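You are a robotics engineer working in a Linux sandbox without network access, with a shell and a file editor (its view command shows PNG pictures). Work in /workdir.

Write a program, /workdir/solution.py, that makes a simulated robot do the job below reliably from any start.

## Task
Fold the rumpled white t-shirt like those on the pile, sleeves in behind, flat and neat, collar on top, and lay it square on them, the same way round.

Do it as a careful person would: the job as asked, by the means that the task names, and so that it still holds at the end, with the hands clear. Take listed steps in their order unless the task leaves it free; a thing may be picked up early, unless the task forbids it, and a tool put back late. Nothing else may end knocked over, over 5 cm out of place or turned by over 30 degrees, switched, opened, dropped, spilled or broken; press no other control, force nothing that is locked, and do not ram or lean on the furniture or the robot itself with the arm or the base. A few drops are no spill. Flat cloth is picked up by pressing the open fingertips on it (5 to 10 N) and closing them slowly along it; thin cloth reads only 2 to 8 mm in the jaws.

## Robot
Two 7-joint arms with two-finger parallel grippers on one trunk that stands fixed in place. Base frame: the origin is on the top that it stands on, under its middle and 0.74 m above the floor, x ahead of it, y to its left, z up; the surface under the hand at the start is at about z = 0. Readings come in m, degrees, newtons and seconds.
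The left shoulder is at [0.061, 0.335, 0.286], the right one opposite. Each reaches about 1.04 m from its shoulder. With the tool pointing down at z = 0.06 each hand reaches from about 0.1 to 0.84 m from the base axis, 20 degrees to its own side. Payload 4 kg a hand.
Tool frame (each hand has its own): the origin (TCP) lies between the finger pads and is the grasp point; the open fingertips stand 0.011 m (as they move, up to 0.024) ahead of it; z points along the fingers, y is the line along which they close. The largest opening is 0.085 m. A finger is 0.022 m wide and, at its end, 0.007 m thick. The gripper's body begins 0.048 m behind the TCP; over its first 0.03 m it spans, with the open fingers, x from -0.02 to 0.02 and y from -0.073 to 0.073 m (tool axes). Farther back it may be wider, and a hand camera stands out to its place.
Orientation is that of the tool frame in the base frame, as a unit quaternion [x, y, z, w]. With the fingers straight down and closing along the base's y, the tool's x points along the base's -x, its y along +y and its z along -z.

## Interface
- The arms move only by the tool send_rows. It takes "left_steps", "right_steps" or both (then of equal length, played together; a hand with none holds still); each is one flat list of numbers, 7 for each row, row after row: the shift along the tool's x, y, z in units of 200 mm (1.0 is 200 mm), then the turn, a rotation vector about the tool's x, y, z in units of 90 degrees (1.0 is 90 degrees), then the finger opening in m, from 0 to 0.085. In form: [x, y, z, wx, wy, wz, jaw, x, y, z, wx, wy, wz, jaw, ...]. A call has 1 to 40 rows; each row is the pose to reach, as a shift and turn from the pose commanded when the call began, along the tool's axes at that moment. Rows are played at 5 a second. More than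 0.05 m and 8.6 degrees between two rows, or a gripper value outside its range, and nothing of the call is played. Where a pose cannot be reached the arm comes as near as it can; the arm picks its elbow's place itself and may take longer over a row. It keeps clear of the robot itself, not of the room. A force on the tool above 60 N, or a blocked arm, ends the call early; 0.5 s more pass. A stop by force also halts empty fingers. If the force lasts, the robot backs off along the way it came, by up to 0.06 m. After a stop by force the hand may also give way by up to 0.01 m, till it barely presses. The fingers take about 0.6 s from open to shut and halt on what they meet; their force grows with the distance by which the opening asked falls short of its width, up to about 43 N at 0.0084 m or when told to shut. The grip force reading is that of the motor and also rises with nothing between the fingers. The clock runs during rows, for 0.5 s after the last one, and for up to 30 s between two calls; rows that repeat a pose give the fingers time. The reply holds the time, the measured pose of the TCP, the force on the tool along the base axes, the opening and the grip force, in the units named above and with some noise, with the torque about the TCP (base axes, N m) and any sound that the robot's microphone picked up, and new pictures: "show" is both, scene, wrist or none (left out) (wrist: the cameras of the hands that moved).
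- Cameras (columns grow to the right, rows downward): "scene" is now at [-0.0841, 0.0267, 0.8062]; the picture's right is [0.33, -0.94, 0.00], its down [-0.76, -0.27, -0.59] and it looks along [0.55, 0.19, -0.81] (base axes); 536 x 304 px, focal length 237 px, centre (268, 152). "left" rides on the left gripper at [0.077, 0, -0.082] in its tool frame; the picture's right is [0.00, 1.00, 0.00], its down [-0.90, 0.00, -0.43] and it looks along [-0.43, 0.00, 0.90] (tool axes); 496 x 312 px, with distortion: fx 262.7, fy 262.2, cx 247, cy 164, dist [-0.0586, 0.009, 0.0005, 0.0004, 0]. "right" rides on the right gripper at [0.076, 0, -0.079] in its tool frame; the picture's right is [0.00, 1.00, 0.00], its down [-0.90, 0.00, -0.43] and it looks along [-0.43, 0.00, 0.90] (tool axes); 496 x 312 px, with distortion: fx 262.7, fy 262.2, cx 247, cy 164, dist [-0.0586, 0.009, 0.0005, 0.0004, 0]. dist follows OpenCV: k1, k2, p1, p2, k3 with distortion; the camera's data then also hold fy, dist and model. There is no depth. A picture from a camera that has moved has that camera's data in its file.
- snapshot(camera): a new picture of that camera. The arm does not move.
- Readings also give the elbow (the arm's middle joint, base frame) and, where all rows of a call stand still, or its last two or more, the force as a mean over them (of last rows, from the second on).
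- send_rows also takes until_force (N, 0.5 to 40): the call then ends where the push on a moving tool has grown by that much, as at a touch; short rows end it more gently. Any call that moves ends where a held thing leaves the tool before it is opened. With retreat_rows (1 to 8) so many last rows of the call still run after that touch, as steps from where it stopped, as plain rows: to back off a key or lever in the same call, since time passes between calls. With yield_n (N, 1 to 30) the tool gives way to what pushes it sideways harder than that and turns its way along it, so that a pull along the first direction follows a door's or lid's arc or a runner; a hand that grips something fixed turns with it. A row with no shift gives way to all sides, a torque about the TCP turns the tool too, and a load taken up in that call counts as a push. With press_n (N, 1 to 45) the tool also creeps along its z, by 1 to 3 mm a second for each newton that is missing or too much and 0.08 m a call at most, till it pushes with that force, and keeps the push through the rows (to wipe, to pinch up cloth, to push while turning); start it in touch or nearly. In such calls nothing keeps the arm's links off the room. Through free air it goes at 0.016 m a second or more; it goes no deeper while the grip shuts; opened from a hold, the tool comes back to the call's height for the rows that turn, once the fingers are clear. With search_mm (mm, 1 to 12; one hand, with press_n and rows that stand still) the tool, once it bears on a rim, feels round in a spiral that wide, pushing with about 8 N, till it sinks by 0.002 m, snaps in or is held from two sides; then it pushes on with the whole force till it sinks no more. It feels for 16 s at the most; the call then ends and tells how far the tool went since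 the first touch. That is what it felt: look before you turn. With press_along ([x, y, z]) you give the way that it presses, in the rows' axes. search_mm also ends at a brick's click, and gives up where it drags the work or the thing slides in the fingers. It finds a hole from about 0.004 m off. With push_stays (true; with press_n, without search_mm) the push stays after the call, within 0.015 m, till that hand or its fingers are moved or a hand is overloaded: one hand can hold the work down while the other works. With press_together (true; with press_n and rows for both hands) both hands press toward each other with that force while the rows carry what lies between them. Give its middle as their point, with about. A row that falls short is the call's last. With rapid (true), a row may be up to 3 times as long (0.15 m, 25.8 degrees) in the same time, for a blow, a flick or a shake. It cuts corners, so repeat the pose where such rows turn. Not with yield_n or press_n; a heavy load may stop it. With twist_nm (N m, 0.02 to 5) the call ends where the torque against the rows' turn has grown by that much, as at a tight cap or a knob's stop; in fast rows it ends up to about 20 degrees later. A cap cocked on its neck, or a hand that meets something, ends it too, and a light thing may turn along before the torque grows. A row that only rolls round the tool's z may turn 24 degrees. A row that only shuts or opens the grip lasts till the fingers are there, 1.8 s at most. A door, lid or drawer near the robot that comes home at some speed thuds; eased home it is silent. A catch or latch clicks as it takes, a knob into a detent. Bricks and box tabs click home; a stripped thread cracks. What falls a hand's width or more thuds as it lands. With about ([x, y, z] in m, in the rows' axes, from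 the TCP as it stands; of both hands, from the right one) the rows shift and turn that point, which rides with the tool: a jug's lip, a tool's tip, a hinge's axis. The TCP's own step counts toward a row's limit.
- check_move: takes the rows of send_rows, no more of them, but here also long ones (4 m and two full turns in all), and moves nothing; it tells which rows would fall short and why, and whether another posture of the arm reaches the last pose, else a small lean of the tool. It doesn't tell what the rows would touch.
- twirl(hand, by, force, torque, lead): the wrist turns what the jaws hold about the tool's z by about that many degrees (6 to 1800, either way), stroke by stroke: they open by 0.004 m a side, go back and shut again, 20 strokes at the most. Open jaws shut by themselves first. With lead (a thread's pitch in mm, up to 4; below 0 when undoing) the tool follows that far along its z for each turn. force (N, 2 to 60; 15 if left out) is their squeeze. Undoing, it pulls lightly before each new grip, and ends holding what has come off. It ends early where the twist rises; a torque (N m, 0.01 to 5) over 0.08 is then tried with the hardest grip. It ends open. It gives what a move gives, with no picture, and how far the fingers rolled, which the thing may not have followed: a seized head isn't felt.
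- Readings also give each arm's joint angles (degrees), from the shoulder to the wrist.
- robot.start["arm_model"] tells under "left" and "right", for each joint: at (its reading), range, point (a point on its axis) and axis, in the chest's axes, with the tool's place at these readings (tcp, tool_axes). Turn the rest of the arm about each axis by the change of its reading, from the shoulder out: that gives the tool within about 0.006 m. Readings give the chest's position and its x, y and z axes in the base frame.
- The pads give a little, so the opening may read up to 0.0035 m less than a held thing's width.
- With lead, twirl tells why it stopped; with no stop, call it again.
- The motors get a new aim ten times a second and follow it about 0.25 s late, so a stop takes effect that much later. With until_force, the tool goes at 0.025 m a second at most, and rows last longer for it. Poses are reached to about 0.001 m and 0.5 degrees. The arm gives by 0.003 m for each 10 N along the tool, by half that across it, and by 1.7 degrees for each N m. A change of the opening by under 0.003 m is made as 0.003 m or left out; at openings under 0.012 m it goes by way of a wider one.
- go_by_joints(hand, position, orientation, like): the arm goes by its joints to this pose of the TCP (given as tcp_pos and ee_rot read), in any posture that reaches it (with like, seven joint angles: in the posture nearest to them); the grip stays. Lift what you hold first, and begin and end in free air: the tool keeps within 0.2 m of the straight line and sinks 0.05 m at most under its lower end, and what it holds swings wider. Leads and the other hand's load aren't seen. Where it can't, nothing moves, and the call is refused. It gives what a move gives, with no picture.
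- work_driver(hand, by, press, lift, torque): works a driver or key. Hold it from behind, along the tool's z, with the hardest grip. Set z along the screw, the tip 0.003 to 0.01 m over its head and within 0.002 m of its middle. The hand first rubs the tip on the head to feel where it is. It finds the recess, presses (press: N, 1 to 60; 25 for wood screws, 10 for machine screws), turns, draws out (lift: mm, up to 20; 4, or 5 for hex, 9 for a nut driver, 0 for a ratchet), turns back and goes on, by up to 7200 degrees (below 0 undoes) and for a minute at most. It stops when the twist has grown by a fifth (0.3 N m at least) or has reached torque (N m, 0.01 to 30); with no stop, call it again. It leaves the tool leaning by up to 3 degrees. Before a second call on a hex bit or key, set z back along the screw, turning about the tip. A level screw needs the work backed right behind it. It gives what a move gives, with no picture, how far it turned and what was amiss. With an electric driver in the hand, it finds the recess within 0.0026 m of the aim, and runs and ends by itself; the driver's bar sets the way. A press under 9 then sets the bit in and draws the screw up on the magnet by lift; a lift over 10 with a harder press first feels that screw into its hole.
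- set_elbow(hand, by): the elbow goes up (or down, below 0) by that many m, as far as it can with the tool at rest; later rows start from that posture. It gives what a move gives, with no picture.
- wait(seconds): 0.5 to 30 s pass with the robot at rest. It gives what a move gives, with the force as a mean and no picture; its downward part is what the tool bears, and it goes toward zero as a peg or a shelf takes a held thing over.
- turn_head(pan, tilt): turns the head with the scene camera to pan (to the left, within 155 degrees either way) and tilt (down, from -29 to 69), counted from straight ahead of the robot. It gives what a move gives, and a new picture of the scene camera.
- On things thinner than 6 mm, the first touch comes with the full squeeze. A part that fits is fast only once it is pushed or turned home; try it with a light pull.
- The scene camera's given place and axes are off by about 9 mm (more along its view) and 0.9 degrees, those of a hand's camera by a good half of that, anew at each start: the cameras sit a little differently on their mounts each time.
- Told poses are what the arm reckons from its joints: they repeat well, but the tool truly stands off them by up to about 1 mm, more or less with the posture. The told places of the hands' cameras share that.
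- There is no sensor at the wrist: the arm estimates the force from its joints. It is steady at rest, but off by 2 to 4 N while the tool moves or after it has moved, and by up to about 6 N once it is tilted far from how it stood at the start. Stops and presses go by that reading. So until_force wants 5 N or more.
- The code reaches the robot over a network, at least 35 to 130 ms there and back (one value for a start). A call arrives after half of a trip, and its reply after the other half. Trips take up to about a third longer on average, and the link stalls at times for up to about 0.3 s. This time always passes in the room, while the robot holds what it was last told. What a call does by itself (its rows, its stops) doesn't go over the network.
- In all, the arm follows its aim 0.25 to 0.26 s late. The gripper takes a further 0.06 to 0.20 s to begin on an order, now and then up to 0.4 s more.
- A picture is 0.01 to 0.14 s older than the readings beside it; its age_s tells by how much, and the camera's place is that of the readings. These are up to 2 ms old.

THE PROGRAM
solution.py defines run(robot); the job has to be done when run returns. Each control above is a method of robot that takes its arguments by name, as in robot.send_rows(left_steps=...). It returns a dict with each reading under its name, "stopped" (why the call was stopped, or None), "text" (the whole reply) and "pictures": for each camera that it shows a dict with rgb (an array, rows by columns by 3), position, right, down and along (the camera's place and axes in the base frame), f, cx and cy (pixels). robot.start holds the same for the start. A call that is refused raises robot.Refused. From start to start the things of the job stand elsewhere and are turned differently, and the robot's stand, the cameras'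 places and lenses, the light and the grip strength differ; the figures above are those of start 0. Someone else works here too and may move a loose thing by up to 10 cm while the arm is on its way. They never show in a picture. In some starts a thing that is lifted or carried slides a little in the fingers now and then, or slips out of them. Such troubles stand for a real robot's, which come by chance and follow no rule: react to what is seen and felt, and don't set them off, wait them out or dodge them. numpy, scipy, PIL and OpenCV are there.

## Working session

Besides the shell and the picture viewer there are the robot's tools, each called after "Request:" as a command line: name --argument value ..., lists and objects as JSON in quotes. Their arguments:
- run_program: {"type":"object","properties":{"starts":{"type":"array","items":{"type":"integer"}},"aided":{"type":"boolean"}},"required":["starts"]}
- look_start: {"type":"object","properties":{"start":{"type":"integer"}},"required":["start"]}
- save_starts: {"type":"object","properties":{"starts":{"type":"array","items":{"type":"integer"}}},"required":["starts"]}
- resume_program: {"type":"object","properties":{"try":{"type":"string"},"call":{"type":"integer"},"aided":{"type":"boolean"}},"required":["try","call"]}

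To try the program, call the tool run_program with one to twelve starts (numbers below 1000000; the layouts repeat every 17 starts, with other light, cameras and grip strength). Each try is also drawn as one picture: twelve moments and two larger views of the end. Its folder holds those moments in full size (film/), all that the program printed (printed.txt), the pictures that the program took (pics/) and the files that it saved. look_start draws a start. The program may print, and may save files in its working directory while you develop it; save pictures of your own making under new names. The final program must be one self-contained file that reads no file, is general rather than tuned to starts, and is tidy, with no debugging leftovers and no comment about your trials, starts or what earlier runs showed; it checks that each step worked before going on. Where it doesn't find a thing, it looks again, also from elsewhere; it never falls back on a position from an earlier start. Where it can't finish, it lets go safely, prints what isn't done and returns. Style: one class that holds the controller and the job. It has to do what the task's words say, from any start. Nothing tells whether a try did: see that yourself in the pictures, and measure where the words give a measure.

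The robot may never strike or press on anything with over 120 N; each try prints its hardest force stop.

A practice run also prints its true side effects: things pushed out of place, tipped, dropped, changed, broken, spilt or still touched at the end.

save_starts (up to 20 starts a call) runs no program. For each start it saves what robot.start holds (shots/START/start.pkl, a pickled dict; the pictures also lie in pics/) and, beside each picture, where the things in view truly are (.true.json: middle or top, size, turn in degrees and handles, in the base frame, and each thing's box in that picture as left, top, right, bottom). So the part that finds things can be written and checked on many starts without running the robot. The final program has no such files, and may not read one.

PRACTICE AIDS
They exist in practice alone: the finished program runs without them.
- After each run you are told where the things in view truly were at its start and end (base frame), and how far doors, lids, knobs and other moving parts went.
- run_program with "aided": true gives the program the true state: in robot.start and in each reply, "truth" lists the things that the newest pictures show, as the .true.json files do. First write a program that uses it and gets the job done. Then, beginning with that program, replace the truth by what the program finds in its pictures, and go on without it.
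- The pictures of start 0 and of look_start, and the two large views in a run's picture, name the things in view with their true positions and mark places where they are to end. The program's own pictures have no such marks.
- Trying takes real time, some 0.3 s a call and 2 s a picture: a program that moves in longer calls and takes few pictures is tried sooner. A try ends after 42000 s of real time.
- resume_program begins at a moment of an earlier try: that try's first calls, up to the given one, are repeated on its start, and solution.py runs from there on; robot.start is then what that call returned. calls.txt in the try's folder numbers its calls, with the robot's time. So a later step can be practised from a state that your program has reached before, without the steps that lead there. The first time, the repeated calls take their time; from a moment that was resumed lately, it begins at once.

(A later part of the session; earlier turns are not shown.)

```bash
cd /workdir; ls; cat view/mockall.txt | tail -60; for d in runs/018_start*; do echo "== $d"; grep -E "CALIB|HEAP|pile|goal|SLIDE|PUSH|pilebox" $d/log.txt | cut -c1-220; done
```

```text
__pycache__
dev.py
job.py
lib.py
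old_job1.py
old_job2.py
old_job3.py
pics
runs
shots
solution.py
start0
tools
view
costs [('_out', '0.3'), ('n_up', '4.3'), ('down', '4.6'), ('down', '1.3'), ('ides', '0.1'), ('ides', '0.2'), ('half', '1.7'), ('PUSH', '0.0'), ('arry', '3.4'), ('PUSH', '6.3')]
== 0 D 1 cpu 48 sim 364 active 76 carries 8 max 12.0
      audit ['go', 'pinch', 'handle']: left 0.0@0 right 12.0@1 clash 0.0@0 of 10
costs [('_out', '0.3'), ('n_up', '4.3'), ('down', '5.5'), ('ides', '0.0'), ('ides', '0.3'), ('half', '2.8'), ('arry', '7.0'), ('PUSH', '0.0'), ('PUSH', '0.0'), ('arry', '7.0'), ('PUSH', '1.6')]
== 0 Y -1 cpu 57 sim 358 active 75 carries 8 max 8.3
      audit ['go', 'pinch', 'handle']: left 8.3@6 right 0.3@0 clash 3.8@12 of 13
  File "/workdir/job.py", line 502, in choose
    (plan.cost[i],), (plan.postures[i],) = self.rehearse(plan.poses[[i]], plan.hands[i], 12)
                                           ~~~~~~~~~~~~~^^^^^^^^^^^^^^^^^^^^^^^^^^^^^^^^^^^^
  File "/workdir/job.py", line 454, in rehearse
    swivels = np.array([[0], [0.6], [-0.6]]) * [-0.6, 0, 1, 0, -0.3, 0, 0] * self.senses[hand]
                                                                             ~~~~~~~~~~~^^^^^^
KeyError: 0


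== runs/018_start224
[9] t=32.3 real=5 turn_head pan_round<likely_places<find_pile<survey
[10] t=34.6 real=5 turn_head pan_round<likely_places<find_pile<survey
[11] t=36.3 real=5 turn_head pan_round<likely_places<find_pile<survey
[12] t=38.8 real=6 go_by_joints travel<shoot_from<watch<find_pile
[13] t=39.6 real=3 1 move<shoot_from<watch<find_pile
[14] t=42.2 real=6 go_by_joints travel<shoot_from<watch<measure_pile
[15] t=45.0 real=7 go_by_joints travel<shoot_from<watch<measure_pile
[16] t=45.8 real=3 1 move<shoot_from<watch<measure_pile
pilebox ['pile_in_view', 'measure_pile'] (0.237,0.236) -179 0.218x0.183 z 0.035 fill 0.95 [([0.247, 0.23, 0.031], -89.0), ([0.257, 0.233, 0.01], -92.0)]
[17] t=47.7 real=5 go_by_joints travel<shoot_from<watch<measure_pile
[18] t=49.2 real=4 go_by_joints travel<shoot_from<watch<measure_pile
[19] t=50.1 real=3 1 move<shoot_from<watch<measure_pile
[20] t=52.5 real=6 go_by_joints travel<shoot_from<watch<measure_pile
[21] t=53.3 real=3 1 move<shoot_from<watch<measure_pile
pilebox ['pile_in_view', 'measure_pile'] (0.237,0.236) -179 0.221x0.187 z 0.028 fill 0.95 [([0.247, 0.23, 0.031], -89.0), ([0.257, 0.233, 0.01], -92.0)]
pile (0.237,0.236) 1 0.221x0.187 top 0.033
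CALIB left [-0.0041 -0.0031]
CALIB right [0.0099 0.0039]
[37] t=116.5 real=4 go_by_joints travel<shoot_from<watch<measure_pile
[38] t=122.8 real=17 go_by_joints travel<shoot_from<watch<measure_pile
[39] t=123.6 real=3 1 move<shoot_from<watch<measure_pile
pilebox ['pile_in_view', 'measure_pile'] (0.245,0.229) -179 0.217x0.183 z 0.035 fill 0.94 [([0.247, 0.23, 0.031], -89.0), ([0.257, 0.233, 0.01], -92.0)]
[40] t=126.1 real=6 go_by_joints travel<shoot_from<watch<measure_pile
[41] t=127.4 real=3 go_by_joints travel<shoot_from<watch<measure_pile
[42] t=128.2 real=2 1 move<shoot_from<watch<measure_pile
[43] t=130.4 real=6 go_by_joints travel<shoot_from<watch<measure_pile
[44] t=131.2 real=3 1 move<shoot_from<watch<measure_pile
pilebox ['pile_in_view', 'measure_pile'] (0.245,0.229) -179 0.219x0.184 z 0.032 fill 0.95 [([0.247, 0.23, 0.031], -89.0), ([0.257, 0.233, 0.01], -92.0)]
pile (0.245,0.229) 1 0.219x0.184 top 0.037
HEAP left (0.231,-0.050) 5406
HEAP left (0.230,-0.050) 5437
HEAP left (0.231,-0.051) 5438
HEAP right (0.230,-0.051) 5183
HEAP right (0.230,-0.052) 5348
HEAP right (0.231,-0.053) 5221
goal (0.342,0.283) 11.358441379831554
SLIDE (0.245,0.229) -> (0.342,0.283) loaded False
[61] t=204.2 real=18 go_by_joints travel<shoot_from<watch<pile_has_moved
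[62] t=205.0 real=3 1 move<shoot_from<watch<pile_has_moved
pilebox ['pile_has_moved', 'slide_pile'] (0.245,0.229) 1 0.219x0.185 z 0.032 fill 0.94 [([0.247, 0.23, 0.031], -89.0), ([0.257, 0.233, 0.01], -92.0)]
PUSH ['right'] cost 3.9 [('(0.095,0.195)', -6), ('(0.219,0.248)', 0)]
[63] t=207.7 real=6 go_by_joints travel<approach<slide_pile
[64] t=212.1 real=11 go_by_joints travel<approach<slide_pile
[65] t=213.0 real=3 1 move<approach<slide_pile
[67] t=214.5 real=4 4 move<slide_pile
[68] t=217.0 real=10 9 move<slide_pile
[69] t=219.3 real=6 5 move<slide_pile
[70] t=221.6 real=5 go_by_joints travel<shoot_from<watch<pile_has_moved
[71] t=226.0 real=8 go_by_joints travel<shoot_from<watch<pile_has_moved
[72] t=228.0 real=4 go_by_joints travel<shoot_from<watch<pile_has_moved
[73] t=229.6 real=4 1 move<shoot_from<watch<pile_has_moved
pilebox ['pile_has_moved', 'slide_pile'] (0.343,0.264) -4 0.219x0.185 z 0.032 fill 0.94 [([0.346, 0.264, 0.031], -95.0), ([0.348, 0.265, 0.01], -95.0)]
SLIDE (0.343,0.264) -> (0.245,0.229) loaded True
[74] t=231.1 real=4 go_by_joints travel<shoot_from<watch<pile_has_moved
[75] t=232.0 real=3 1 move<shoot_from<watch<pile_has_moved
box ['pile_has_moved', 'slide_pile'] (0.344,0.264) -4 0.211x0.178 z 0.047 fill 0.93 [([0.346, 0.264, 0.031], -95.0), ([0.348, 0.265, 0.01], -95.0)]
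PUSH ['left'] cost 1.7 [('(0.494,0.298)', 24), ('(0.367,0.263)', 24)]
[76] t=234.9 real=6 go_by_joints travel<approach<slide_pile<return_pile
[77] t=237.0 real=5 go_by_joints travel<approach<slide_pile<return_pile
[78] t=237.9 real=3 1 move<approach<slide_pile<return_pile
[80] t=239.5 real=3 4 move<slide_pile<return_pile
[81] t=241.9 real=9 9 move<slide_pile<return_pile
[82] t=243.7 real=4 5 move<slide_pile<return_pile
[83] t=246.7 real=6 go_by_joints travel<shoot_from<watch<pile_has_moved
[84] t=248.7 real=4 go_by_joints travel<shoot_from<watch<pile_has_moved
[85] t=249.5 real=3 1 move<shoot_from<watch<pile_has_moved
box ['pile_has_moved', 'slide_pile'] (0.243,0.244) -10 0.211x0.178 z 0.047 fill 0.93 [([0.245, 0.244, 0.031], -101.0), ([0.246, 0.242, 0.01], -101.0)]
== runs/018_start68
[9] t=31.4 real=4 turn_head pan_round<likely_places<find_pile<survey
[10] t=33.5 real=6 turn_head pan_round<likely_places<find_pile<survey
[11] t=35.2 real=4 turn_head pan_round<likely_places<find_pile<survey
[12] t=38.9 real=10 go_by_joints travel<shoot_from<watch<find_pile
[13] t=39.6 real=3 1 move<shoot_from<watch<find_pile
[14] t=42.7 real=6 go_by_joints travel<shoot_from<watch<measure_pile
[15] t=43.5 real=3 1 move<shoot_from<watch<measure_pile
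pilebox ['pile_in_view', 'measure_pile'] (0.507,0.673) 135 0.210x0.185 z 0.035 fill 0.94 [([0.504, 0.668, 0.031], -133.0), ([0.514, 0.664, 0.01], -136.0)]
[16] t=45.5 real=4 go_by_joints travel<shoot_from<watch<measure_pile
[17] t=46.2 real=2 1 move<shoot_from<watch<measure_pile
[18] t=49.0 real=7 go_by_joints travel<shoot_from<watch<measure_pile
[19] t=50.5 real=5 1 move<shoot_from<watch<measure_pile
pilebox ['pile_in_view', 'measure_pile'] (0.508,0.674) 135 0.210x0.187 z 0.030 fill 0.94 [([0.504, 0.668, 0.031], -133.0), ([0.514, 0.664, 0.01], -136.0)]
pile (0.508,0.674) -45 0.210x0.187 top 0.035
CALIB left [0.0041 0.0072]
CALIB right [-0.0029  0.0048]
[34] t=110.7 real=5 go_by_joints travel<shoot_from<watch<measure_pile
[35] t=111.5 real=2 1 move<shoot_from<watch<measure_pile
pilebox ['pile_in_view', 'measure_pile'] (0.503,0.668) 135 0.213x0.185 z 0.035 fill 0.93 [([0.504, 0.668, 0.031], -133.0), ([0.514, 0.664, 0.01], -136.0)]
[36] t=113.7 real=6 go_by_joints travel<shoot_from<watch<measure_pile
[37] t=114.4 real=3 1 move<shoot_from<watch<measure_pile
[38] t=117.5 real=6 go_by_joints travel<shoot_from<watch<measure_pile
[39] t=119.1 real=4 1 move<shoot_from<watch<measure_pile
pilebox ['pile_in_view', 'measure_pile'] (0.502,0.668) 135 0.212x0.183 z 0.038 fill 0.93 [([0.504, 0.668, 0.031], -133.0), ([0.514, 0.664, 0.01], -136.0)]
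pile (0.502,0.668) -45 0.212x0.183 top 0.043
HEAP left (0.436,0.306) 5329
HEAP left (0.435,0.305) 5360
HEAP left (0.437,0.306) 5305
HEAP right (0.430,0.290) 4475
goal (0.570,0.448) 20.317775776390018
SLIDE (0.502,0.668) -> (0.570,0.448) loaded False
[52] t=163.9 real=6 go_by_joints travel<shoot_from<watch<pile_has_moved
[53] t=164.7 real=3 1 move<shoot_from<watch<pile_has_moved
pilebox ['pile_has_moved', 'slide_pile'] (0.503,0.668) -45 0.212x0.184 z 0.038 fill 0.94 [([0.504, 0.668, 0.031], -133.0), ([0.514, 0.664, 0.01], -136.0)]
PUSH ['left'] cost 0.0 [('(0.420,0.794)', 0), ('(0.508,0.554)', 0)]
[54] t=170.8 real=15 go_by_joints travel<approach<slide_pile
[55] t=171.6 real=3 1 move<approach<slide_pile
[57] t=173.0 real=3 4 move<slide_pile
[58] t=176.6 real=18 15 move<slide_pile
[59] t=178.3 real=4 5 move<slide_pile
[60] t=183.3 real=12 go_by_joints travel<shoot_from<watch<pile_has_moved
[61] t=184.1 real=3 1 move<shoot_from<watch<pile_has_moved
pilebox ['pile_has_moved', 'slide_pile'] (0.520,0.385) -40 0.217x0.373 z 0.038 fill 0.63 [([0.586, 0.455, 0.031], -128.0), ([0.595, 0.458, 0.01], -132.0)]
SLIDE (0.569,0.448) -> (0.503,0.668) loaded True
[62] t=185.3 real=3 go_by_joints travel<shoot_from<watch<pile_has_moved
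[63] t=186.0 real=3 1 move<shoot_from<watch<pile_has_moved
box ['pile_has_moved', 'slide_pile'] (0.521,0.387) -40 0.208x0.359 z 0.053 fill 0.63 [([0.586, 0.455, 0.031], -128.0), ([0.595, 0.458, 0.01], -132.0)]
PUSH ['left'] cost 2.0 [('(0.651,0.322)', 23), ('(0.565,0.561)', 23)]
[64] t=190.4 real=11 go_by_joints travel<approach<slide_pile<return_pile
[65] t=191.2 real=3 1 move<approach<slide_pile<return_pile
[67] t=192.7 real=4 4 move<slide_pile<return_pile
[68] t=196.3 real=21 15 move<slide_pile<return_pile
[69] t=197.9 real=6 5 move<slide_pile<return_pile
[70] t=201.9 real=10 go_by_joints travel<shoot_from<watch<pile_has_moved
[71] t=202.7 real=3 1 move<shoot_from<watch<pile_has_moved
box ['pile_has_moved', 'slide_pile'] (0.484,0.656) -23 0.208x0.177 z 0.053 fill 0.91 [([0.487, 0.656, 0.031], -112.0), ([0.495, 0.658, 0.01], -118.0)]
SLIDE (0.484,0.656) -> (0.503,0.668) loaded True
[72] t=204.2 real=4 go_by_joints travel<shoot_from<watch<pile_has_moved
[73] t=205.0 real=3 1 move<shoot_from<watch<pile_has_moved
box ['pile_has_moved', 'slide_pile'] (0.483,0.656) -23 0.208x0.177 z 0.053 fill 0.91 [([0.487, 0.656, 0.031], -112.0), ([0.495, 0.658, 0.01], -118.0)]
PUSH ['left'] cost 3.1 [('(0.374,0.566)', 24), ('(0.409,0.602)', 24)]
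[74] t=209.5 real=11 go_by_joints travel<approach<slide_pile<return_pile
[75] t=210.3 real=3 1 move<approach<slide_pile<return_pile
   audit ['slide_pile', 'return_pile']: left 3.0@3 right 0.0@0 clash 2.3@3 of 4
[77] t=211.9 real=4 4 move<slide_pile<return_pile
[78] t=213.7 real=6 5 move<slide_pile<return_pile
[79] t=215.4 real=4 5 move<slide_pile<return_pile
[80] t=219.7 real=8 go_by_joints travel<shoot_from<watch<pile_has_moved
[81] t=220.4 real=2 1 move<shoot_from<watch<pile_has_moved
box ['pile_has_moved', 'slide_pile'] (0.502,0.665) -25 0.209x0.176 z 0.053 fill 0.92 [([0.508, 0.665, 0.031], -114.0), ([0.511, 0.667, 0.01], -120.0)]
== runs/018_start69
[9] t=31.7 real=4 turn_head pan_round<likely_places<find_pile<survey
[10] t=34.0 real=6 turn_head pan_round<likely_places<find_pile<survey
[11] t=35.7 real=4 turn_head pan_round<likely_places<find_pile<survey
[12] t=38.6 real=7 go_by_joints travel<shoot_from<watch<find_pile
[13] t=39.9 real=3 go_by_joints travel<shoot_from<watch<find_pile
[14] t=40.8 real=3 1 move<shoot_from<watch<find_pile
[15] t=44.0 real=7 go_by_joints travel<shoot_from<watch<find_pile
[16] t=44.9 real=3 1 move<shoot_from<watch<find_pile
[17] t=46.7 real=3 go_by_joints travel<shoot_from<watch<measure_pile
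[18] t=47.6 real=3 1 move<shoot_from<watch<measure_pile
pilebox ['pile_in_view', 'measure_pile'] (0.321,0.432) 140 0.223x0.190 z 0.035 fill 0.93 [([0.323, 0.424, 0.031], -129.0), ([0.337, 0.421, 0.01], -132.0)]
[19] t=50.1 real=5 go_by_joints travel<shoot_from<watch<measure_pile
[20] t=51.6 real=3 go_by_joints travel<shoot_from<watch<measure_pile
[21] t=52.5 real=3 1 move<shoot_from<watch<measure_pile
[22] t=54.8 real=4 go_by_joints travel<shoot_from<watch<measure_pile
[23] t=56.0 real=2 go_by_joints travel<shoot_from<watch<measure_pile
[24] t=56.9 real=2 1 move<shoot_from<watch<measure_pile
pilebox ['pile_in_view', 'measure_pile'] (0.323,0.432) 140 0.221x0.188 z 0.038 fill 0.93 [([0.323, 0.424, 0.031], -129.0), ([0.337, 0.421, 0.01], -132.0)]
pile (0.323,0.432) -40 0.221x0.188 top 0.043
CALIB left [ 0.0053 -0.0006]
CALIB right [-0.0012  0.0003]
[42] t=124.1 real=7 go_by_joints travel<shoot_from<watch<measure_pile
[43] t=124.9 real=3 1 move<shoot_from<watch<measure_pile
pilebox ['pile_in_view', 'measure_pile'] (0.324,0.427) 140 0.223x0.190 z 0.035 fill 0.93 [([0.323, 0.424, 0.031], -129.0), ([0.337, 0.421, 0.01], -132.0)]
[44] t=131.7 real=16 go_by_joints travel<shoot_from<watch<measure_pile
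[45] t=133.7 real=6 go_by_joints travel<shoot_from<watch<measure_pile
[46] t=134.6 real=3 1 move<shoot_from<watch<measure_pile
[47] t=136.9 real=5 go_by_joints travel<shoot_from<watch<measure_pile
[48] t=138.1 real=3 go_by_joints travel<shoot_from<watch<measure_pile
[49] t=138.9 real=3 1 move<shoot_from<watch<measure_pile
pilebox ['pile_in_view', 'measure_pile'] (0.325,0.427) 140 0.222x0.188 z 0.038 fill 0.93 [([0.323, 0.424, 0.031], -129.0), ([0.337, 0.421, 0.01], -132.0)]
pile (0.325,0.427) -40 0.222x0.188 top 0.043
HEAP left (0.189,0.139) 5273
HEAP left (0.187,0.139) 5356
HEAP left (0.186,0.137) 5215
HEAP right (0.189,0.137) 5072
HEAP right (0.188,0.138) 5066
HEAP right (0.188,0.137) 5079
goal (0.413,0.305) 4.674401362119228
SLIDE (0.325,0.427) -> (0.413,0.305) loaded False
[73] t=216.5 real=7 go_by_joints travel<shoot_from<watch<pile_has_moved
[74] t=217.3 real=3 1 move<shoot_from<watch<pile_has_moved
pilebox ['pile_has_moved', 'slide_pile'] (0.325,0.427) -41 0.222x0.188 z 0.038 fill 0.93 [([0.323, 0.424, 0.031], -129.0), ([0.337, 0.421, 0.01], -132.0)]
PUSH ['left'] cost 1.9 [('(0.228,0.546)', 11), ('(0.336,0.406)', -5)]
[75] t=223.4 real=12 go_by_joints travel<approach<slide_pile
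[76] t=224.3 real=3 1 move<approach<slide_pile
[78] t=225.9 real=3 4 move<slide_pile
   audit ['slide_pile']: left 2.2@1 right 0.0@0 clash 0.0@0 of 9
[79] t=229.3 real=12 13 move<slide_pile
[80] t=231.0 real=4 5 move<slide_pile
[81] t=235.8 real=10 go_by_joints travel<shoot_from<watch<pile_has_moved
[82] t=236.7 real=3 1 move<shoot_from<watch<pile_has_moved
pilebox ['pile_has_moved', 'slide_pile'] (0.419,0.311) -36 0.220x0.186 z 0.038 fill 0.94 [([0.419, 0.309, 0.031], -126.0), ([0.426, 0.315, 0.01], -129.0)]
SLIDE (0.419,0.311) -> (0.325,0.427) loaded True
[83] t=238.1 real=3 go_by_joints travel<shoot_from<watch<pile_has_moved
[84] t=239.0 real=2 1 move<shoot_from<watch<pile_has_moved
box ['pile_has_moved', 'slide_pile'] (0.420,0.311) -36 0.211x0.178 z 0.053 fill 0.93 [([0.419, 0.309, 0.031], -126.0), ([0.426, 0.315, 0.01], -129.0)]
PUSH ['left'] cost 1.6 [('(0.523,0.197)', 24), ('(0.406,0.331)', 24)]
[85] t=242.9 real=8 go_by_joints travel<approach<slide_pile<return_pile
[86] t=243.8 real=3 1 move<approach<slide_pile<return_pile
[88] t=245.4 real=3 4 move<slide_pile<return_pile
[89] t=248.3 real=10 11 move<slide_pile<return_pile
[90] t=249.9 real=5 5 move<slide_pile<return_pile
< truncated lines 235-684 >
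...=166.5 real=16 go_by_joints travel<shoot_from<watch<pile_has_moved
[53] t=167.3 real=2 1 move<shoot_from<watch<pile_has_moved
pilebox ['pile_has_moved', 'slide_pile'] (0.649,-0.344) -127 0.219x0.184 z 0.044 fill 0.93 [([0.647, -0.345, 0.031], 144.0), ([0.647, -0.361, 0.01], 141.0)]
PUSH ['right'] cost 0.0 [('(0.739,-0.223)', 0), ('(0.656,-0.334)', 0)]
[54] t=171.1 real=8 go_by_joints travel<approach<slide_pile
[55] t=171.9 real=3 1 move<approach<slide_pile
[57] t=173.5 real=3 4 move<slide_pile
[58] t=175.9 real=10 9 move<slide_pile
[59] t=177.5 real=4 5 move<slide_pile
[60] t=181.5 real=9 go_by_joints travel<shoot_from<watch<pile_has_moved
[61] t=182.3 real=2 1 move<shoot_from<watch<pile_has_moved
pilebox ['pile_has_moved', 'slide_pile'] (0.582,-0.429) -127 0.219x0.185 z 0.044 fill 0.93 [([0.58, -0.43, 0.031], 143.0), ([0.584, -0.443, 0.01], 141.0)]
SLIDE (0.582,-0.429) -> (0.649,-0.344) loaded True
[62] t=183.8 real=4 1 move<shoot_from<watch<pile_has_moved
box ['pile_has_moved', 'slide_pile'] (0.582,-0.429) -127 0.210x0.178 z 0.059 fill 0.93 [([0.58, -0.43, 0.031], 143.0), ([0.584, -0.443, 0.01], 141.0)]
PUSH ['right'] cost 1.6 [('(0.491,-0.548)', 23), ('(0.574,-0.440)', 23)]
[63] t=190.7 real=16 go_by_joints travel<approach<slide_pile<return_pile
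[64] t=191.5 real=3 1 move<approach<slide_pile<return_pile
[66] t=193.0 real=3 4 move<slide_pile<return_pile
[67] t=195.4 real=11 9 move<slide_pile<return_pile
[68] t=197.0 real=4 5 move<slide_pile<return_pile
[69] t=203.3 real=15 go_by_joints travel<shoot_from<watch<pile_has_moved
[70] t=204.1 real=3 1 move<shoot_from<watch<pile_has_moved
box ['pile_has_moved', 'slide_pile'] (0.649,-0.335) -124 0.210x0.178 z 0.059 fill 0.94 [([0.647, -0.337, 0.031], 146.0), ([0.652, -0.349, 0.01], 144.0)]
== runs/018_start82
[10] t=33.2 real=4 turn_head pan_round<likely_places<find_pile<survey
[11] t=35.4 real=6 turn_head pan_round<likely_places<find_pile<survey
[12] t=37.1 real=5 turn_head pan_round<likely_places<find_pile<survey
[13] t=41.6 real=10 go_by_joints travel<shoot_from<watch<find_pile
[14] t=43.7 real=5 go_by_joints travel<shoot_from<watch<find_pile
[15] t=44.5 real=3 1 move<shoot_from<watch<find_pile
[16] t=46.8 real=6 go_by_joints travel<shoot_from<watch<measure_pile
[17] t=47.6 real=3 1 move<shoot_from<watch<measure_pile
pilebox ['pile_in_view', 'measure_pile'] (0.559,0.583) 131 0.219x0.184 z 0.035 fill 0.93 [([0.561, 0.576, 0.031], -139.0), ([0.568, 0.569, 0.01], -141.0)]
[18] t=49.6 real=4 go_by_joints travel<shoot_from<watch<measure_pile
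[19] t=50.4 real=3 1 move<shoot_from<watch<measure_pile
[20] t=52.3 real=4 go_by_joints travel<shoot_from<watch<measure_pile
[21] t=53.1 real=2 1 move<shoot_from<watch<measure_pile
pilebox ['pile_in_view', 'measure_pile'] (0.560,0.582) 131 0.224x0.189 z 0.026 fill 0.93 [([0.561, 0.576, 0.031], -139.0), ([0.568, 0.569, 0.01], -141.0)]
pile (0.560,0.582) -49 0.224x0.189 top 0.031
CALIB left [0.0024 0.0014]
CALIB right [-0.0059  0.0059]
[38] t=116.9 real=5 go_by_joints travel<shoot_from<watch<measure_pile
[39] t=117.7 real=2 1 move<shoot_from<watch<measure_pile
pilebox ['pile_in_view', 'measure_pile'] (0.559,0.580) 131 0.219x0.184 z 0.035 fill 0.93 [([0.561, 0.576, 0.031], -139.0), ([0.568, 0.569, 0.01], -141.0)]
[40] t=120.4 real=6 go_by_joints travel<shoot_from<watch<measure_pile
[41] t=121.1 real=3 1 move<shoot_from<watch<measure_pile
[42] t=123.8 real=6 go_by_joints travel<shoot_from<watch<measure_pile
[43] t=125.4 real=4 1 move<shoot_from<watch<measure_pile
pilebox ['pile_in_view', 'measure_pile'] (0.559,0.580) 131 0.222x0.188 z 0.028 fill 0.92 [([0.561, 0.576, 0.031], -139.0), ([0.568, 0.569, 0.01], -141.0)]
pile (0.559,0.580) -49 0.222x0.188 top 0.033
HEAP left (0.325,0.351) 5292
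HEAP left (0.326,0.353) 5208
HEAP left (0.324,0.351) 5355
HEAP right (0.321,0.341) 4753
goal (0.594,0.434) 8.259793957488782
SLIDE (0.559,0.580) -> (0.594,0.434) loaded False
[57] t=173.7 real=7 go_by_joints travel<shoot_from<watch<pile_has_moved
[58] t=175.0 real=3 go_by_joints travel<shoot_from<watch<pile_has_moved
[59] t=175.8 real=3 1 move<shoot_from<watch<pile_has_moved
pilebox ['pile_has_moved', 'slide_pile'] (0.559,0.580) -49 0.222x0.188 z 0.028 fill 0.92 [([0.561, 0.576, 0.031], -139.0), ([0.568, 0.569, 0.01], -141.0)]
PUSH ['left'] cost 0.0 [('(0.485,0.717)', 0), ('(0.537,0.549)', 0)]
[60] t=181.7 real=14 go_by_joints travel<approach<slide_pile
[61] t=182.5 real=3 1 move<approach<slide_pile
[63] t=184.2 real=3 4 move<slide_pile
[64] t=187.0 real=10 11 move<slide_pile
[65] t=188.6 real=4 5 move<slide_pile
[66] t=193.7 real=12 go_by_joints travel<shoot_from<watch<pile_has_moved
[67] t=194.5 real=3 1 move<shoot_from<watch<pile_has_moved
pilebox ['pile_has_moved', 'slide_pile'] (0.604,0.446) -44 0.222x0.187 z 0.028 fill 0.93 [([0.605, 0.442, 0.031], -134.0), ([0.61, 0.444, 0.01], -137.0)]
SLIDE (0.604,0.446) -> (0.559,0.580) loaded True
[68] t=196.1 real=4 go_by_joints travel<shoot_from<watch<pile_has_moved
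[69] t=196.8 real=2 1 move<shoot_from<watch<pile_has_moved
box ['pile_has_moved', 'slide_pile'] (0.604,0.446) -44 0.215x0.181 z 0.043 fill 0.94 [([0.605, 0.442, 0.031], -134.0), ([0.61, 0.444, 0.01], -137.0)]
PUSH ['left'] cost 11.9 [('(0.679,0.309)', 24), ('(0.616,0.464)', 24)]
   audit ['travel', 'approach', 'slide_pile']: left 14.1@24 right 0.0@0 clash 0.0@0 of 25
[70] t=199.2 real=5 go_by_joints travel<approach<slide_pile<return_pile
[71] t=203.4 real=10 go_by_joints travel<approach<slide_pile<return_pile
   audit ['approach', 'slide_pile', 'return_pile']: left 17.7@0 right 0.0@0 clash 0.0@0 of 1
[72] t=204.2 real=3 1 move<approach<slide_pile<return_pile
   audit ['slide_pile', 'return_pile']: left 2.2@0 right 0.0@0 clash 0.0@0 of 4
[74] t=205.8 real=3 4 move<slide_pile<return_pile
[75] t=208.6 real=11 11 move<slide_pile<return_pile
[76] t=210.4 real=4 5 move<slide_pile<return_pile
[77] t=214.8 real=9 go_by_joints travel<shoot_from<watch<pile_has_moved
[78] t=215.6 real=2 1 move<shoot_from<watch<pile_has_moved
box ['pile_has_moved', 'slide_pile'] (0.541,0.567) -34 0.214x0.180 z 0.043 fill 0.92 [([0.543, 0.565, 0.031], -124.0), ([0.554, 0.565, 0.01], -128.0)]
SLIDE (0.541,0.567) -> (0.559,0.580) loaded True
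[79] t=217.1 real=3 go_by_joints travel<shoot_from<watch<pile_has_moved
[80] t=217.9 real=2 1 move<shoot_from<watch<pile_has_moved
box ['pile_has_moved', 'slide_pile'] (0.540,0.567) -33 0.214x0.180 z 0.043 fill 0.93 [([0.543, 0.565, 0.031], -124.0), ([0.554, 0.565, 0.01], -128.0)]
PUSH ['left'] cost 2.1 [('(0.432,0.483)', 24), ('(0.470,0.516)', 24)]
[81] t=222.8 real=10 go_by_joints travel<approach<slide_pile<return_pile
[82] t=223.6 real=2 1 move<approach<slide_pile<return_pile
[83] t=224.6 real=2 2 move<let_go<recovering<return_pile
[84] t=225.6 real=2 2 move<let_go<recovering<return_pile
SLIDE (0.540,0.567) -> (0.559,0.580) loaded True
[85] t=230.5 real=11 go_by_joints travel<shoot_from<watch<pile_has_moved
[86] t=231.3 real=3 1 move<shoot_from<watch<pile_has_moved
box ['pile_has_moved', 'slide_pile'] (0.540,0.567) -33 0.214x0.180 z 0.043 fill 0.93 [([0.543, 0.565, 0.031], -124.0), ([0.554, 0.565, 0.01], -128.0)]
PUSH ['left'] cost 2.2 [('(0.431,0.484)', 24), ('(0.469,0.517)', 24)]
[87] t=236.2 real=10 go_by_joints travel<approach<slide_pile<return_pile
[88] t=237.0 real=2 1 move<approach<slide_pile<return_pile
[89] t=238.0 real=2 2 move<let_go<recovering<return_pile
[90] t=239.0 real=2 2 move<let_go<recovering<return_pile
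SLIDE (0.540,0.567) -> (0.559,0.580) loaded True
[91] t=243.8 real=10 go_by_joints travel<shoot_from<watch<pile_has_moved
[92] t=245.1 real=3 go_by_joints travel<shoot_from<watch<pile_has_moved
[93] t=245.8 real=2 1 move<shoot_from<watch<pile_has_moved
box ['pile_has_moved', 'slide_pile'] (0.540,0.567) -33 0.214x0.180 z 0.043 fill 0.93 [([0.543, 0.565, 0.031], -124.0), ([0.554, 0.565, 0.01], -128.0)]
PUSH ['left'] cost 2.2 [('(0.431,0.484)', 24), ('(0.469,0.518)', 24)]
[94] t=250.8 real=11 go_by_joints travel<approach<slide_pile<return_pile
[95] t=251.6 real=3 1 move<approach<slide_pile<return_pile
[96] t=252.7 real=3 2 move<let_go<recovering<return_pile
[97] t=253.6 real=2 2 move<let_go<recovering<return_pile
SLIDE (0.540,0.567) -> (0.559,0.580) loaded True
[98] t=258.5 real=10 go_by_joints travel<shoot_from<watch<pile_has_moved
[99] t=260.1 real=4 go_by_joints travel<shoot_from<watch<pile_has_moved
[100] t=260.9 real=2 1 move<shoot_from<watch<pile_has_moved
box ['pile_has_moved', 'slide_pile'] (0.540,0.567) -33 0.214x0.180 z 0.043 fill 0.93 [([0.543, 0.565, 0.031], -124.0), ([0.554, 0.565, 0.01], -128.0)]
PUSH ['left'] cost 2.2 [('(0.430,0.485)', 23), ('(0.468,0.518)', 23)]
[101] t=263.4 real=6 go_by_joints travel<approach<slide_pile<return_pile
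[102] t=267.5 real=8 go_by_joints travel<approach<slide_pile<return_pile
[103] t=268.3 real=2 1 move<approach<slide_pile<return_pile
[104] t=269.3 real=2 2 move<let_go<recovering<return_pile
[105] t=270.3 real=2 2 move<let_go<recovering<return_pile
SLIDE (0.540,0.567) -> (0.559,0.580) loaded True
[106] t=275.1 real=9 go_by_joints travel<shoot_from<watch<pile_has_moved
[107] t=276.3 real=3 go_by_joints travel<shoot_from<watch<pile_has_moved
[108] t=277.1 real=2 1 move<shoot_from<watch<pile_has_moved
box ['pile_has_moved', 'slide_pile'] (0.540,0.567) -33 0.214x0.181 z 0.043 fill 0.93 [([0.543, 0.565, 0.031], -124.0), ([0.554, 0.565, 0.01], -128.0)]
PUSH ['left'] cost 2.2 [('(0.431,0.484)', 24), ('(0.469,0.517)', 24)]
[109] t=282.1 real=9 go_by_joints travel<approach<slide_pile<return_pile
[110] t=282.8 real=3 1 move<approach<slide_pile<return_pile
[111] t=283.8 real=2 2 move<let_go<recovering<return_pile
[112] t=284.8 real=2 2 move<let_go<recovering<return_pile
== runs/018_start83
[9] t=31.9 real=4 turn_head pan_round<likely_places<find_pile<survey
[10] t=34.1 real=5 turn_head pan_round<likely_places<find_pile<survey
[11] t=35.8 real=4 turn_head pan_round<likely_places<find_pile<survey
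[12] t=39.8 real=9 go_by_joints travel<shoot_from<watch<find_pile
[13] t=40.6 real=3 1 move<shoot_from<watch<find_pile
[14] t=43.6 real=7 go_by_joints travel<shoot_from<watch<measure_pile
[15] t=44.4 real=3 1 move<shoot_from<watch<measure_pile
pilebox ['pile_in_view', 'measure_pile'] (0.444,0.681) 142 0.215x0.180 z 0.035 fill 0.93 [([0.447, 0.679, 0.031], -128.0), ([0.462, 0.677, 0.01], -130.0)]
[16] t=46.4 real=4 go_by_joints travel<shoot_from<watch<measure_pile
[17] t=47.2 real=2 1 move<shoot_from<watch<measure_pile
[18] t=49.6 real=5 go_by_joints travel<shoot_from<watch<measure_pile
[19] t=50.4 real=3 1 move<shoot_from<watch<measure_pile
pilebox ['pile_in_view', 'measure_pile'] (0.443,0.681) 142 0.220x0.186 z 0.024 fill 0.93 [([0.447, 0.679, 0.031], -128.0), ([0.462, 0.677, 0.01], -130.0)]
pile (0.443,0.681) -38 0.220x0.186 top 0.029
CALIB left [0.0012 0.0001]
CALIB right [0.0006 0.0011]
[34] t=110.2 real=7 go_by_joints travel<shoot_from<watch<measure_pile
[35] t=111.0 real=3 1 move<shoot_from<watch<measure_pile
pilebox ['pile_in_view', 'measure_pile'] (0.444,0.680) 142 0.214x0.181 z 0.035 fill 0.93 [([0.447, 0.679, 0.031], -128.0), ([0.462, 0.677, 0.01], -130.0)]
[36] t=113.7 real=6 go_by_joints travel<shoot_from<watch<measure_pile
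[37] t=115.3 real=5 1 move<shoot_from<watch<measure_pile
[38] t=117.3 real=5 go_by_joints travel<shoot_from<watch<measure_pile
[39] t=118.2 real=3 1 move<shoot_from<watch<measure_pile
pilebox ['pile_in_view', 'measure_pile'] (0.444,0.680) 142 0.220x0.186 z 0.024 fill 0.93 [([0.447, 0.679, 0.031], -128.0), ([0.462, 0.677, 0.01], -130.0)]
pile (0.444,0.680) -38 0.220x0.186 top 0.029
HEAP left (0.407,0.352) 5138
HEAP left (0.407,0.354) 5139
HEAP left (0.406,0.352) 5151
HEAP right (0.399,0.330) 4044
goal (0.520,0.506) 25.165763278289077
SLIDE (0.444,0.680) -> (0.520,0.506) loaded False
[52] t=164.5 real=7 go_by_joints travel<shoot_from<watch<pile_has_moved
[53] t=165.3 real=2 1 move<shoot_from<watch<pile_has_moved
pilebox ['pile_has_moved', 'slide_pile'] (0.444,0.680) -38 0.220x0.186 z 0.024 fill 0.93 [([0.447, 0.679, 0.031], -128.0), ([0.462, 0.677, 0.01], -130.0)]
PUSH ['left'] cost 0.0 [('(0.346,0.800)', 0), ('(0.444,0.608)', 0)]
[54] t=171.4 real=13 go_by_joints travel<approach<slide_pile
[55] t=172.3 real=3 1 move<approach<slide_pile
[57] t=173.8 real=3 4 move<slide_pile
[58] t=177.0 real=21 13 move<slide_pile
[59] t=178.6 real=5 5 move<slide_pile
[60] t=183.8 real=13 go_by_joints travel<shoot_from<watch<pile_has_moved
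[61] t=184.6 real=3 1 move<shoot_from<watch<pile_has_moved
pilebox ['pile_has_moved', 'slide_pile'] (0.478,0.439) -32 0.219x0.374 z 0.024 fill 0.67 [([0.533, 0.517, 0.031], -123.0), ([0.542, 0.522, 0.01], -127.0)]
SLIDE (0.520,0.506) -> (0.444,0.680) loaded True
[62] t=185.9 real=3 go_by_joints travel<shoot_from<watch<pile_has_moved
[63] t=186.7 real=3 1 move<shoot_from<watch<pile_has_moved
box ['pile_has_moved', 'slide_pile'] (0.480,0.441) -32 0.211x0.360 z 0.039 fill 0.67 [([0.533, 0.517, 0.031], -123.0), ([0.542, 0.522, 0.01], -127.0)]
PUSH ['left'] cost 1.6 [('(0.618,0.386)', 24), ('(0.520,0.578)', 24)]
[64] t=190.6 real=10 go_by_joints travel<approach<slide_pile<return_pile
[65] t=191.5 real=3 1 move<approach<slide_pile<return_pile
[67] t=193.1 real=3 4 move<slide_pile<return_pile
[68] t=196.3 real=25 13 move<slide_pile<return_pile
[69] t=197.9 real=5 5 move<slide_pile<return_pile
[70] t=201.6 real=7 go_by_joints travel<shoot_from<watch<pile_has_moved
[71] t=202.4 real=3 1 move<shoot_from<watch<pile_has_moved
box ['pile_has_moved', 'slide_pile'] (0.427,0.655) -9 0.212x0.180 z 0.039 fill 0.94 [([0.43, 0.654, 0.031], -99.0), ([0.43, 0.656, 0.01], -103.0)]
[72] t=204.1 real=3 go_by_joints travel<shoot_from<watch<pile_has_moved
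[73] t=204.9 real=2 1 move<shoot_from<watch<pile_has_moved
box ['pile_has_moved', 'slide_pile'] (0.426,0.654) -9 0.212x0.180 z 0.039 fill 0.93 [([0.43, 0.654, 0.031], -99.0), ([0.43, 0.656, 0.01], -103.0)]
SLIDE (0.426,0.654) -> (0.444,0.680) loaded True
[74] t=206.5 real=3 go_by_joints travel<shoot_from<watch<pile_has_moved
[75] t=207.3 real=2 1 move<shoot_from<watch<pile_has_moved
box ['pile_has_moved', 'slide_pile'] (0.426,0.654) -9 0.212x0.180 z 0.039 fill 0.93 [([0.43, 0.654, 0.031], -99.0), ([0.43, 0.656, 0.01], -103.0)]
PUSH ['left'] cost 3.8 [('(0.359,0.535)', 24), ('(0.385,0.588)', 24)]
[76] t=212.8 real=12 go_by_joints travel<approach<slide_pile<return_pile
[77] t=214.1 real=3 go_by_joints travel<approach<slide_pile<return_pile
[78] t=214.9 real=2 1 move<approach<slide_pile<return_pile
   audit ['slide_pile', 'return_pile']: left 3.0@3 right 0.0@0 clash 0.0@0 of 4
[80] t=216.4 real=3 4 move<slide_pile<return_pile
[81] t=218.1 real=5 5 move<slide_pile<return_pile
[82] t=219.9 real=4 5 move<slide_pile<return_pile
[83] t=225.2 real=10 go_by_joints travel<shoot_from<watch<pile_has_moved
[84] t=226.0 real=2 1 move<shoot_from<watch<pile_has_moved
box ['pile_has_moved', 'slide_pile'] (0.446,0.677) -14 0.211x0.178 z 0.039 fill 0.93 [([0.45, 0.677, 0.031], -104.0), ([0.447, 0.675, 0.01], -106.0)]
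```

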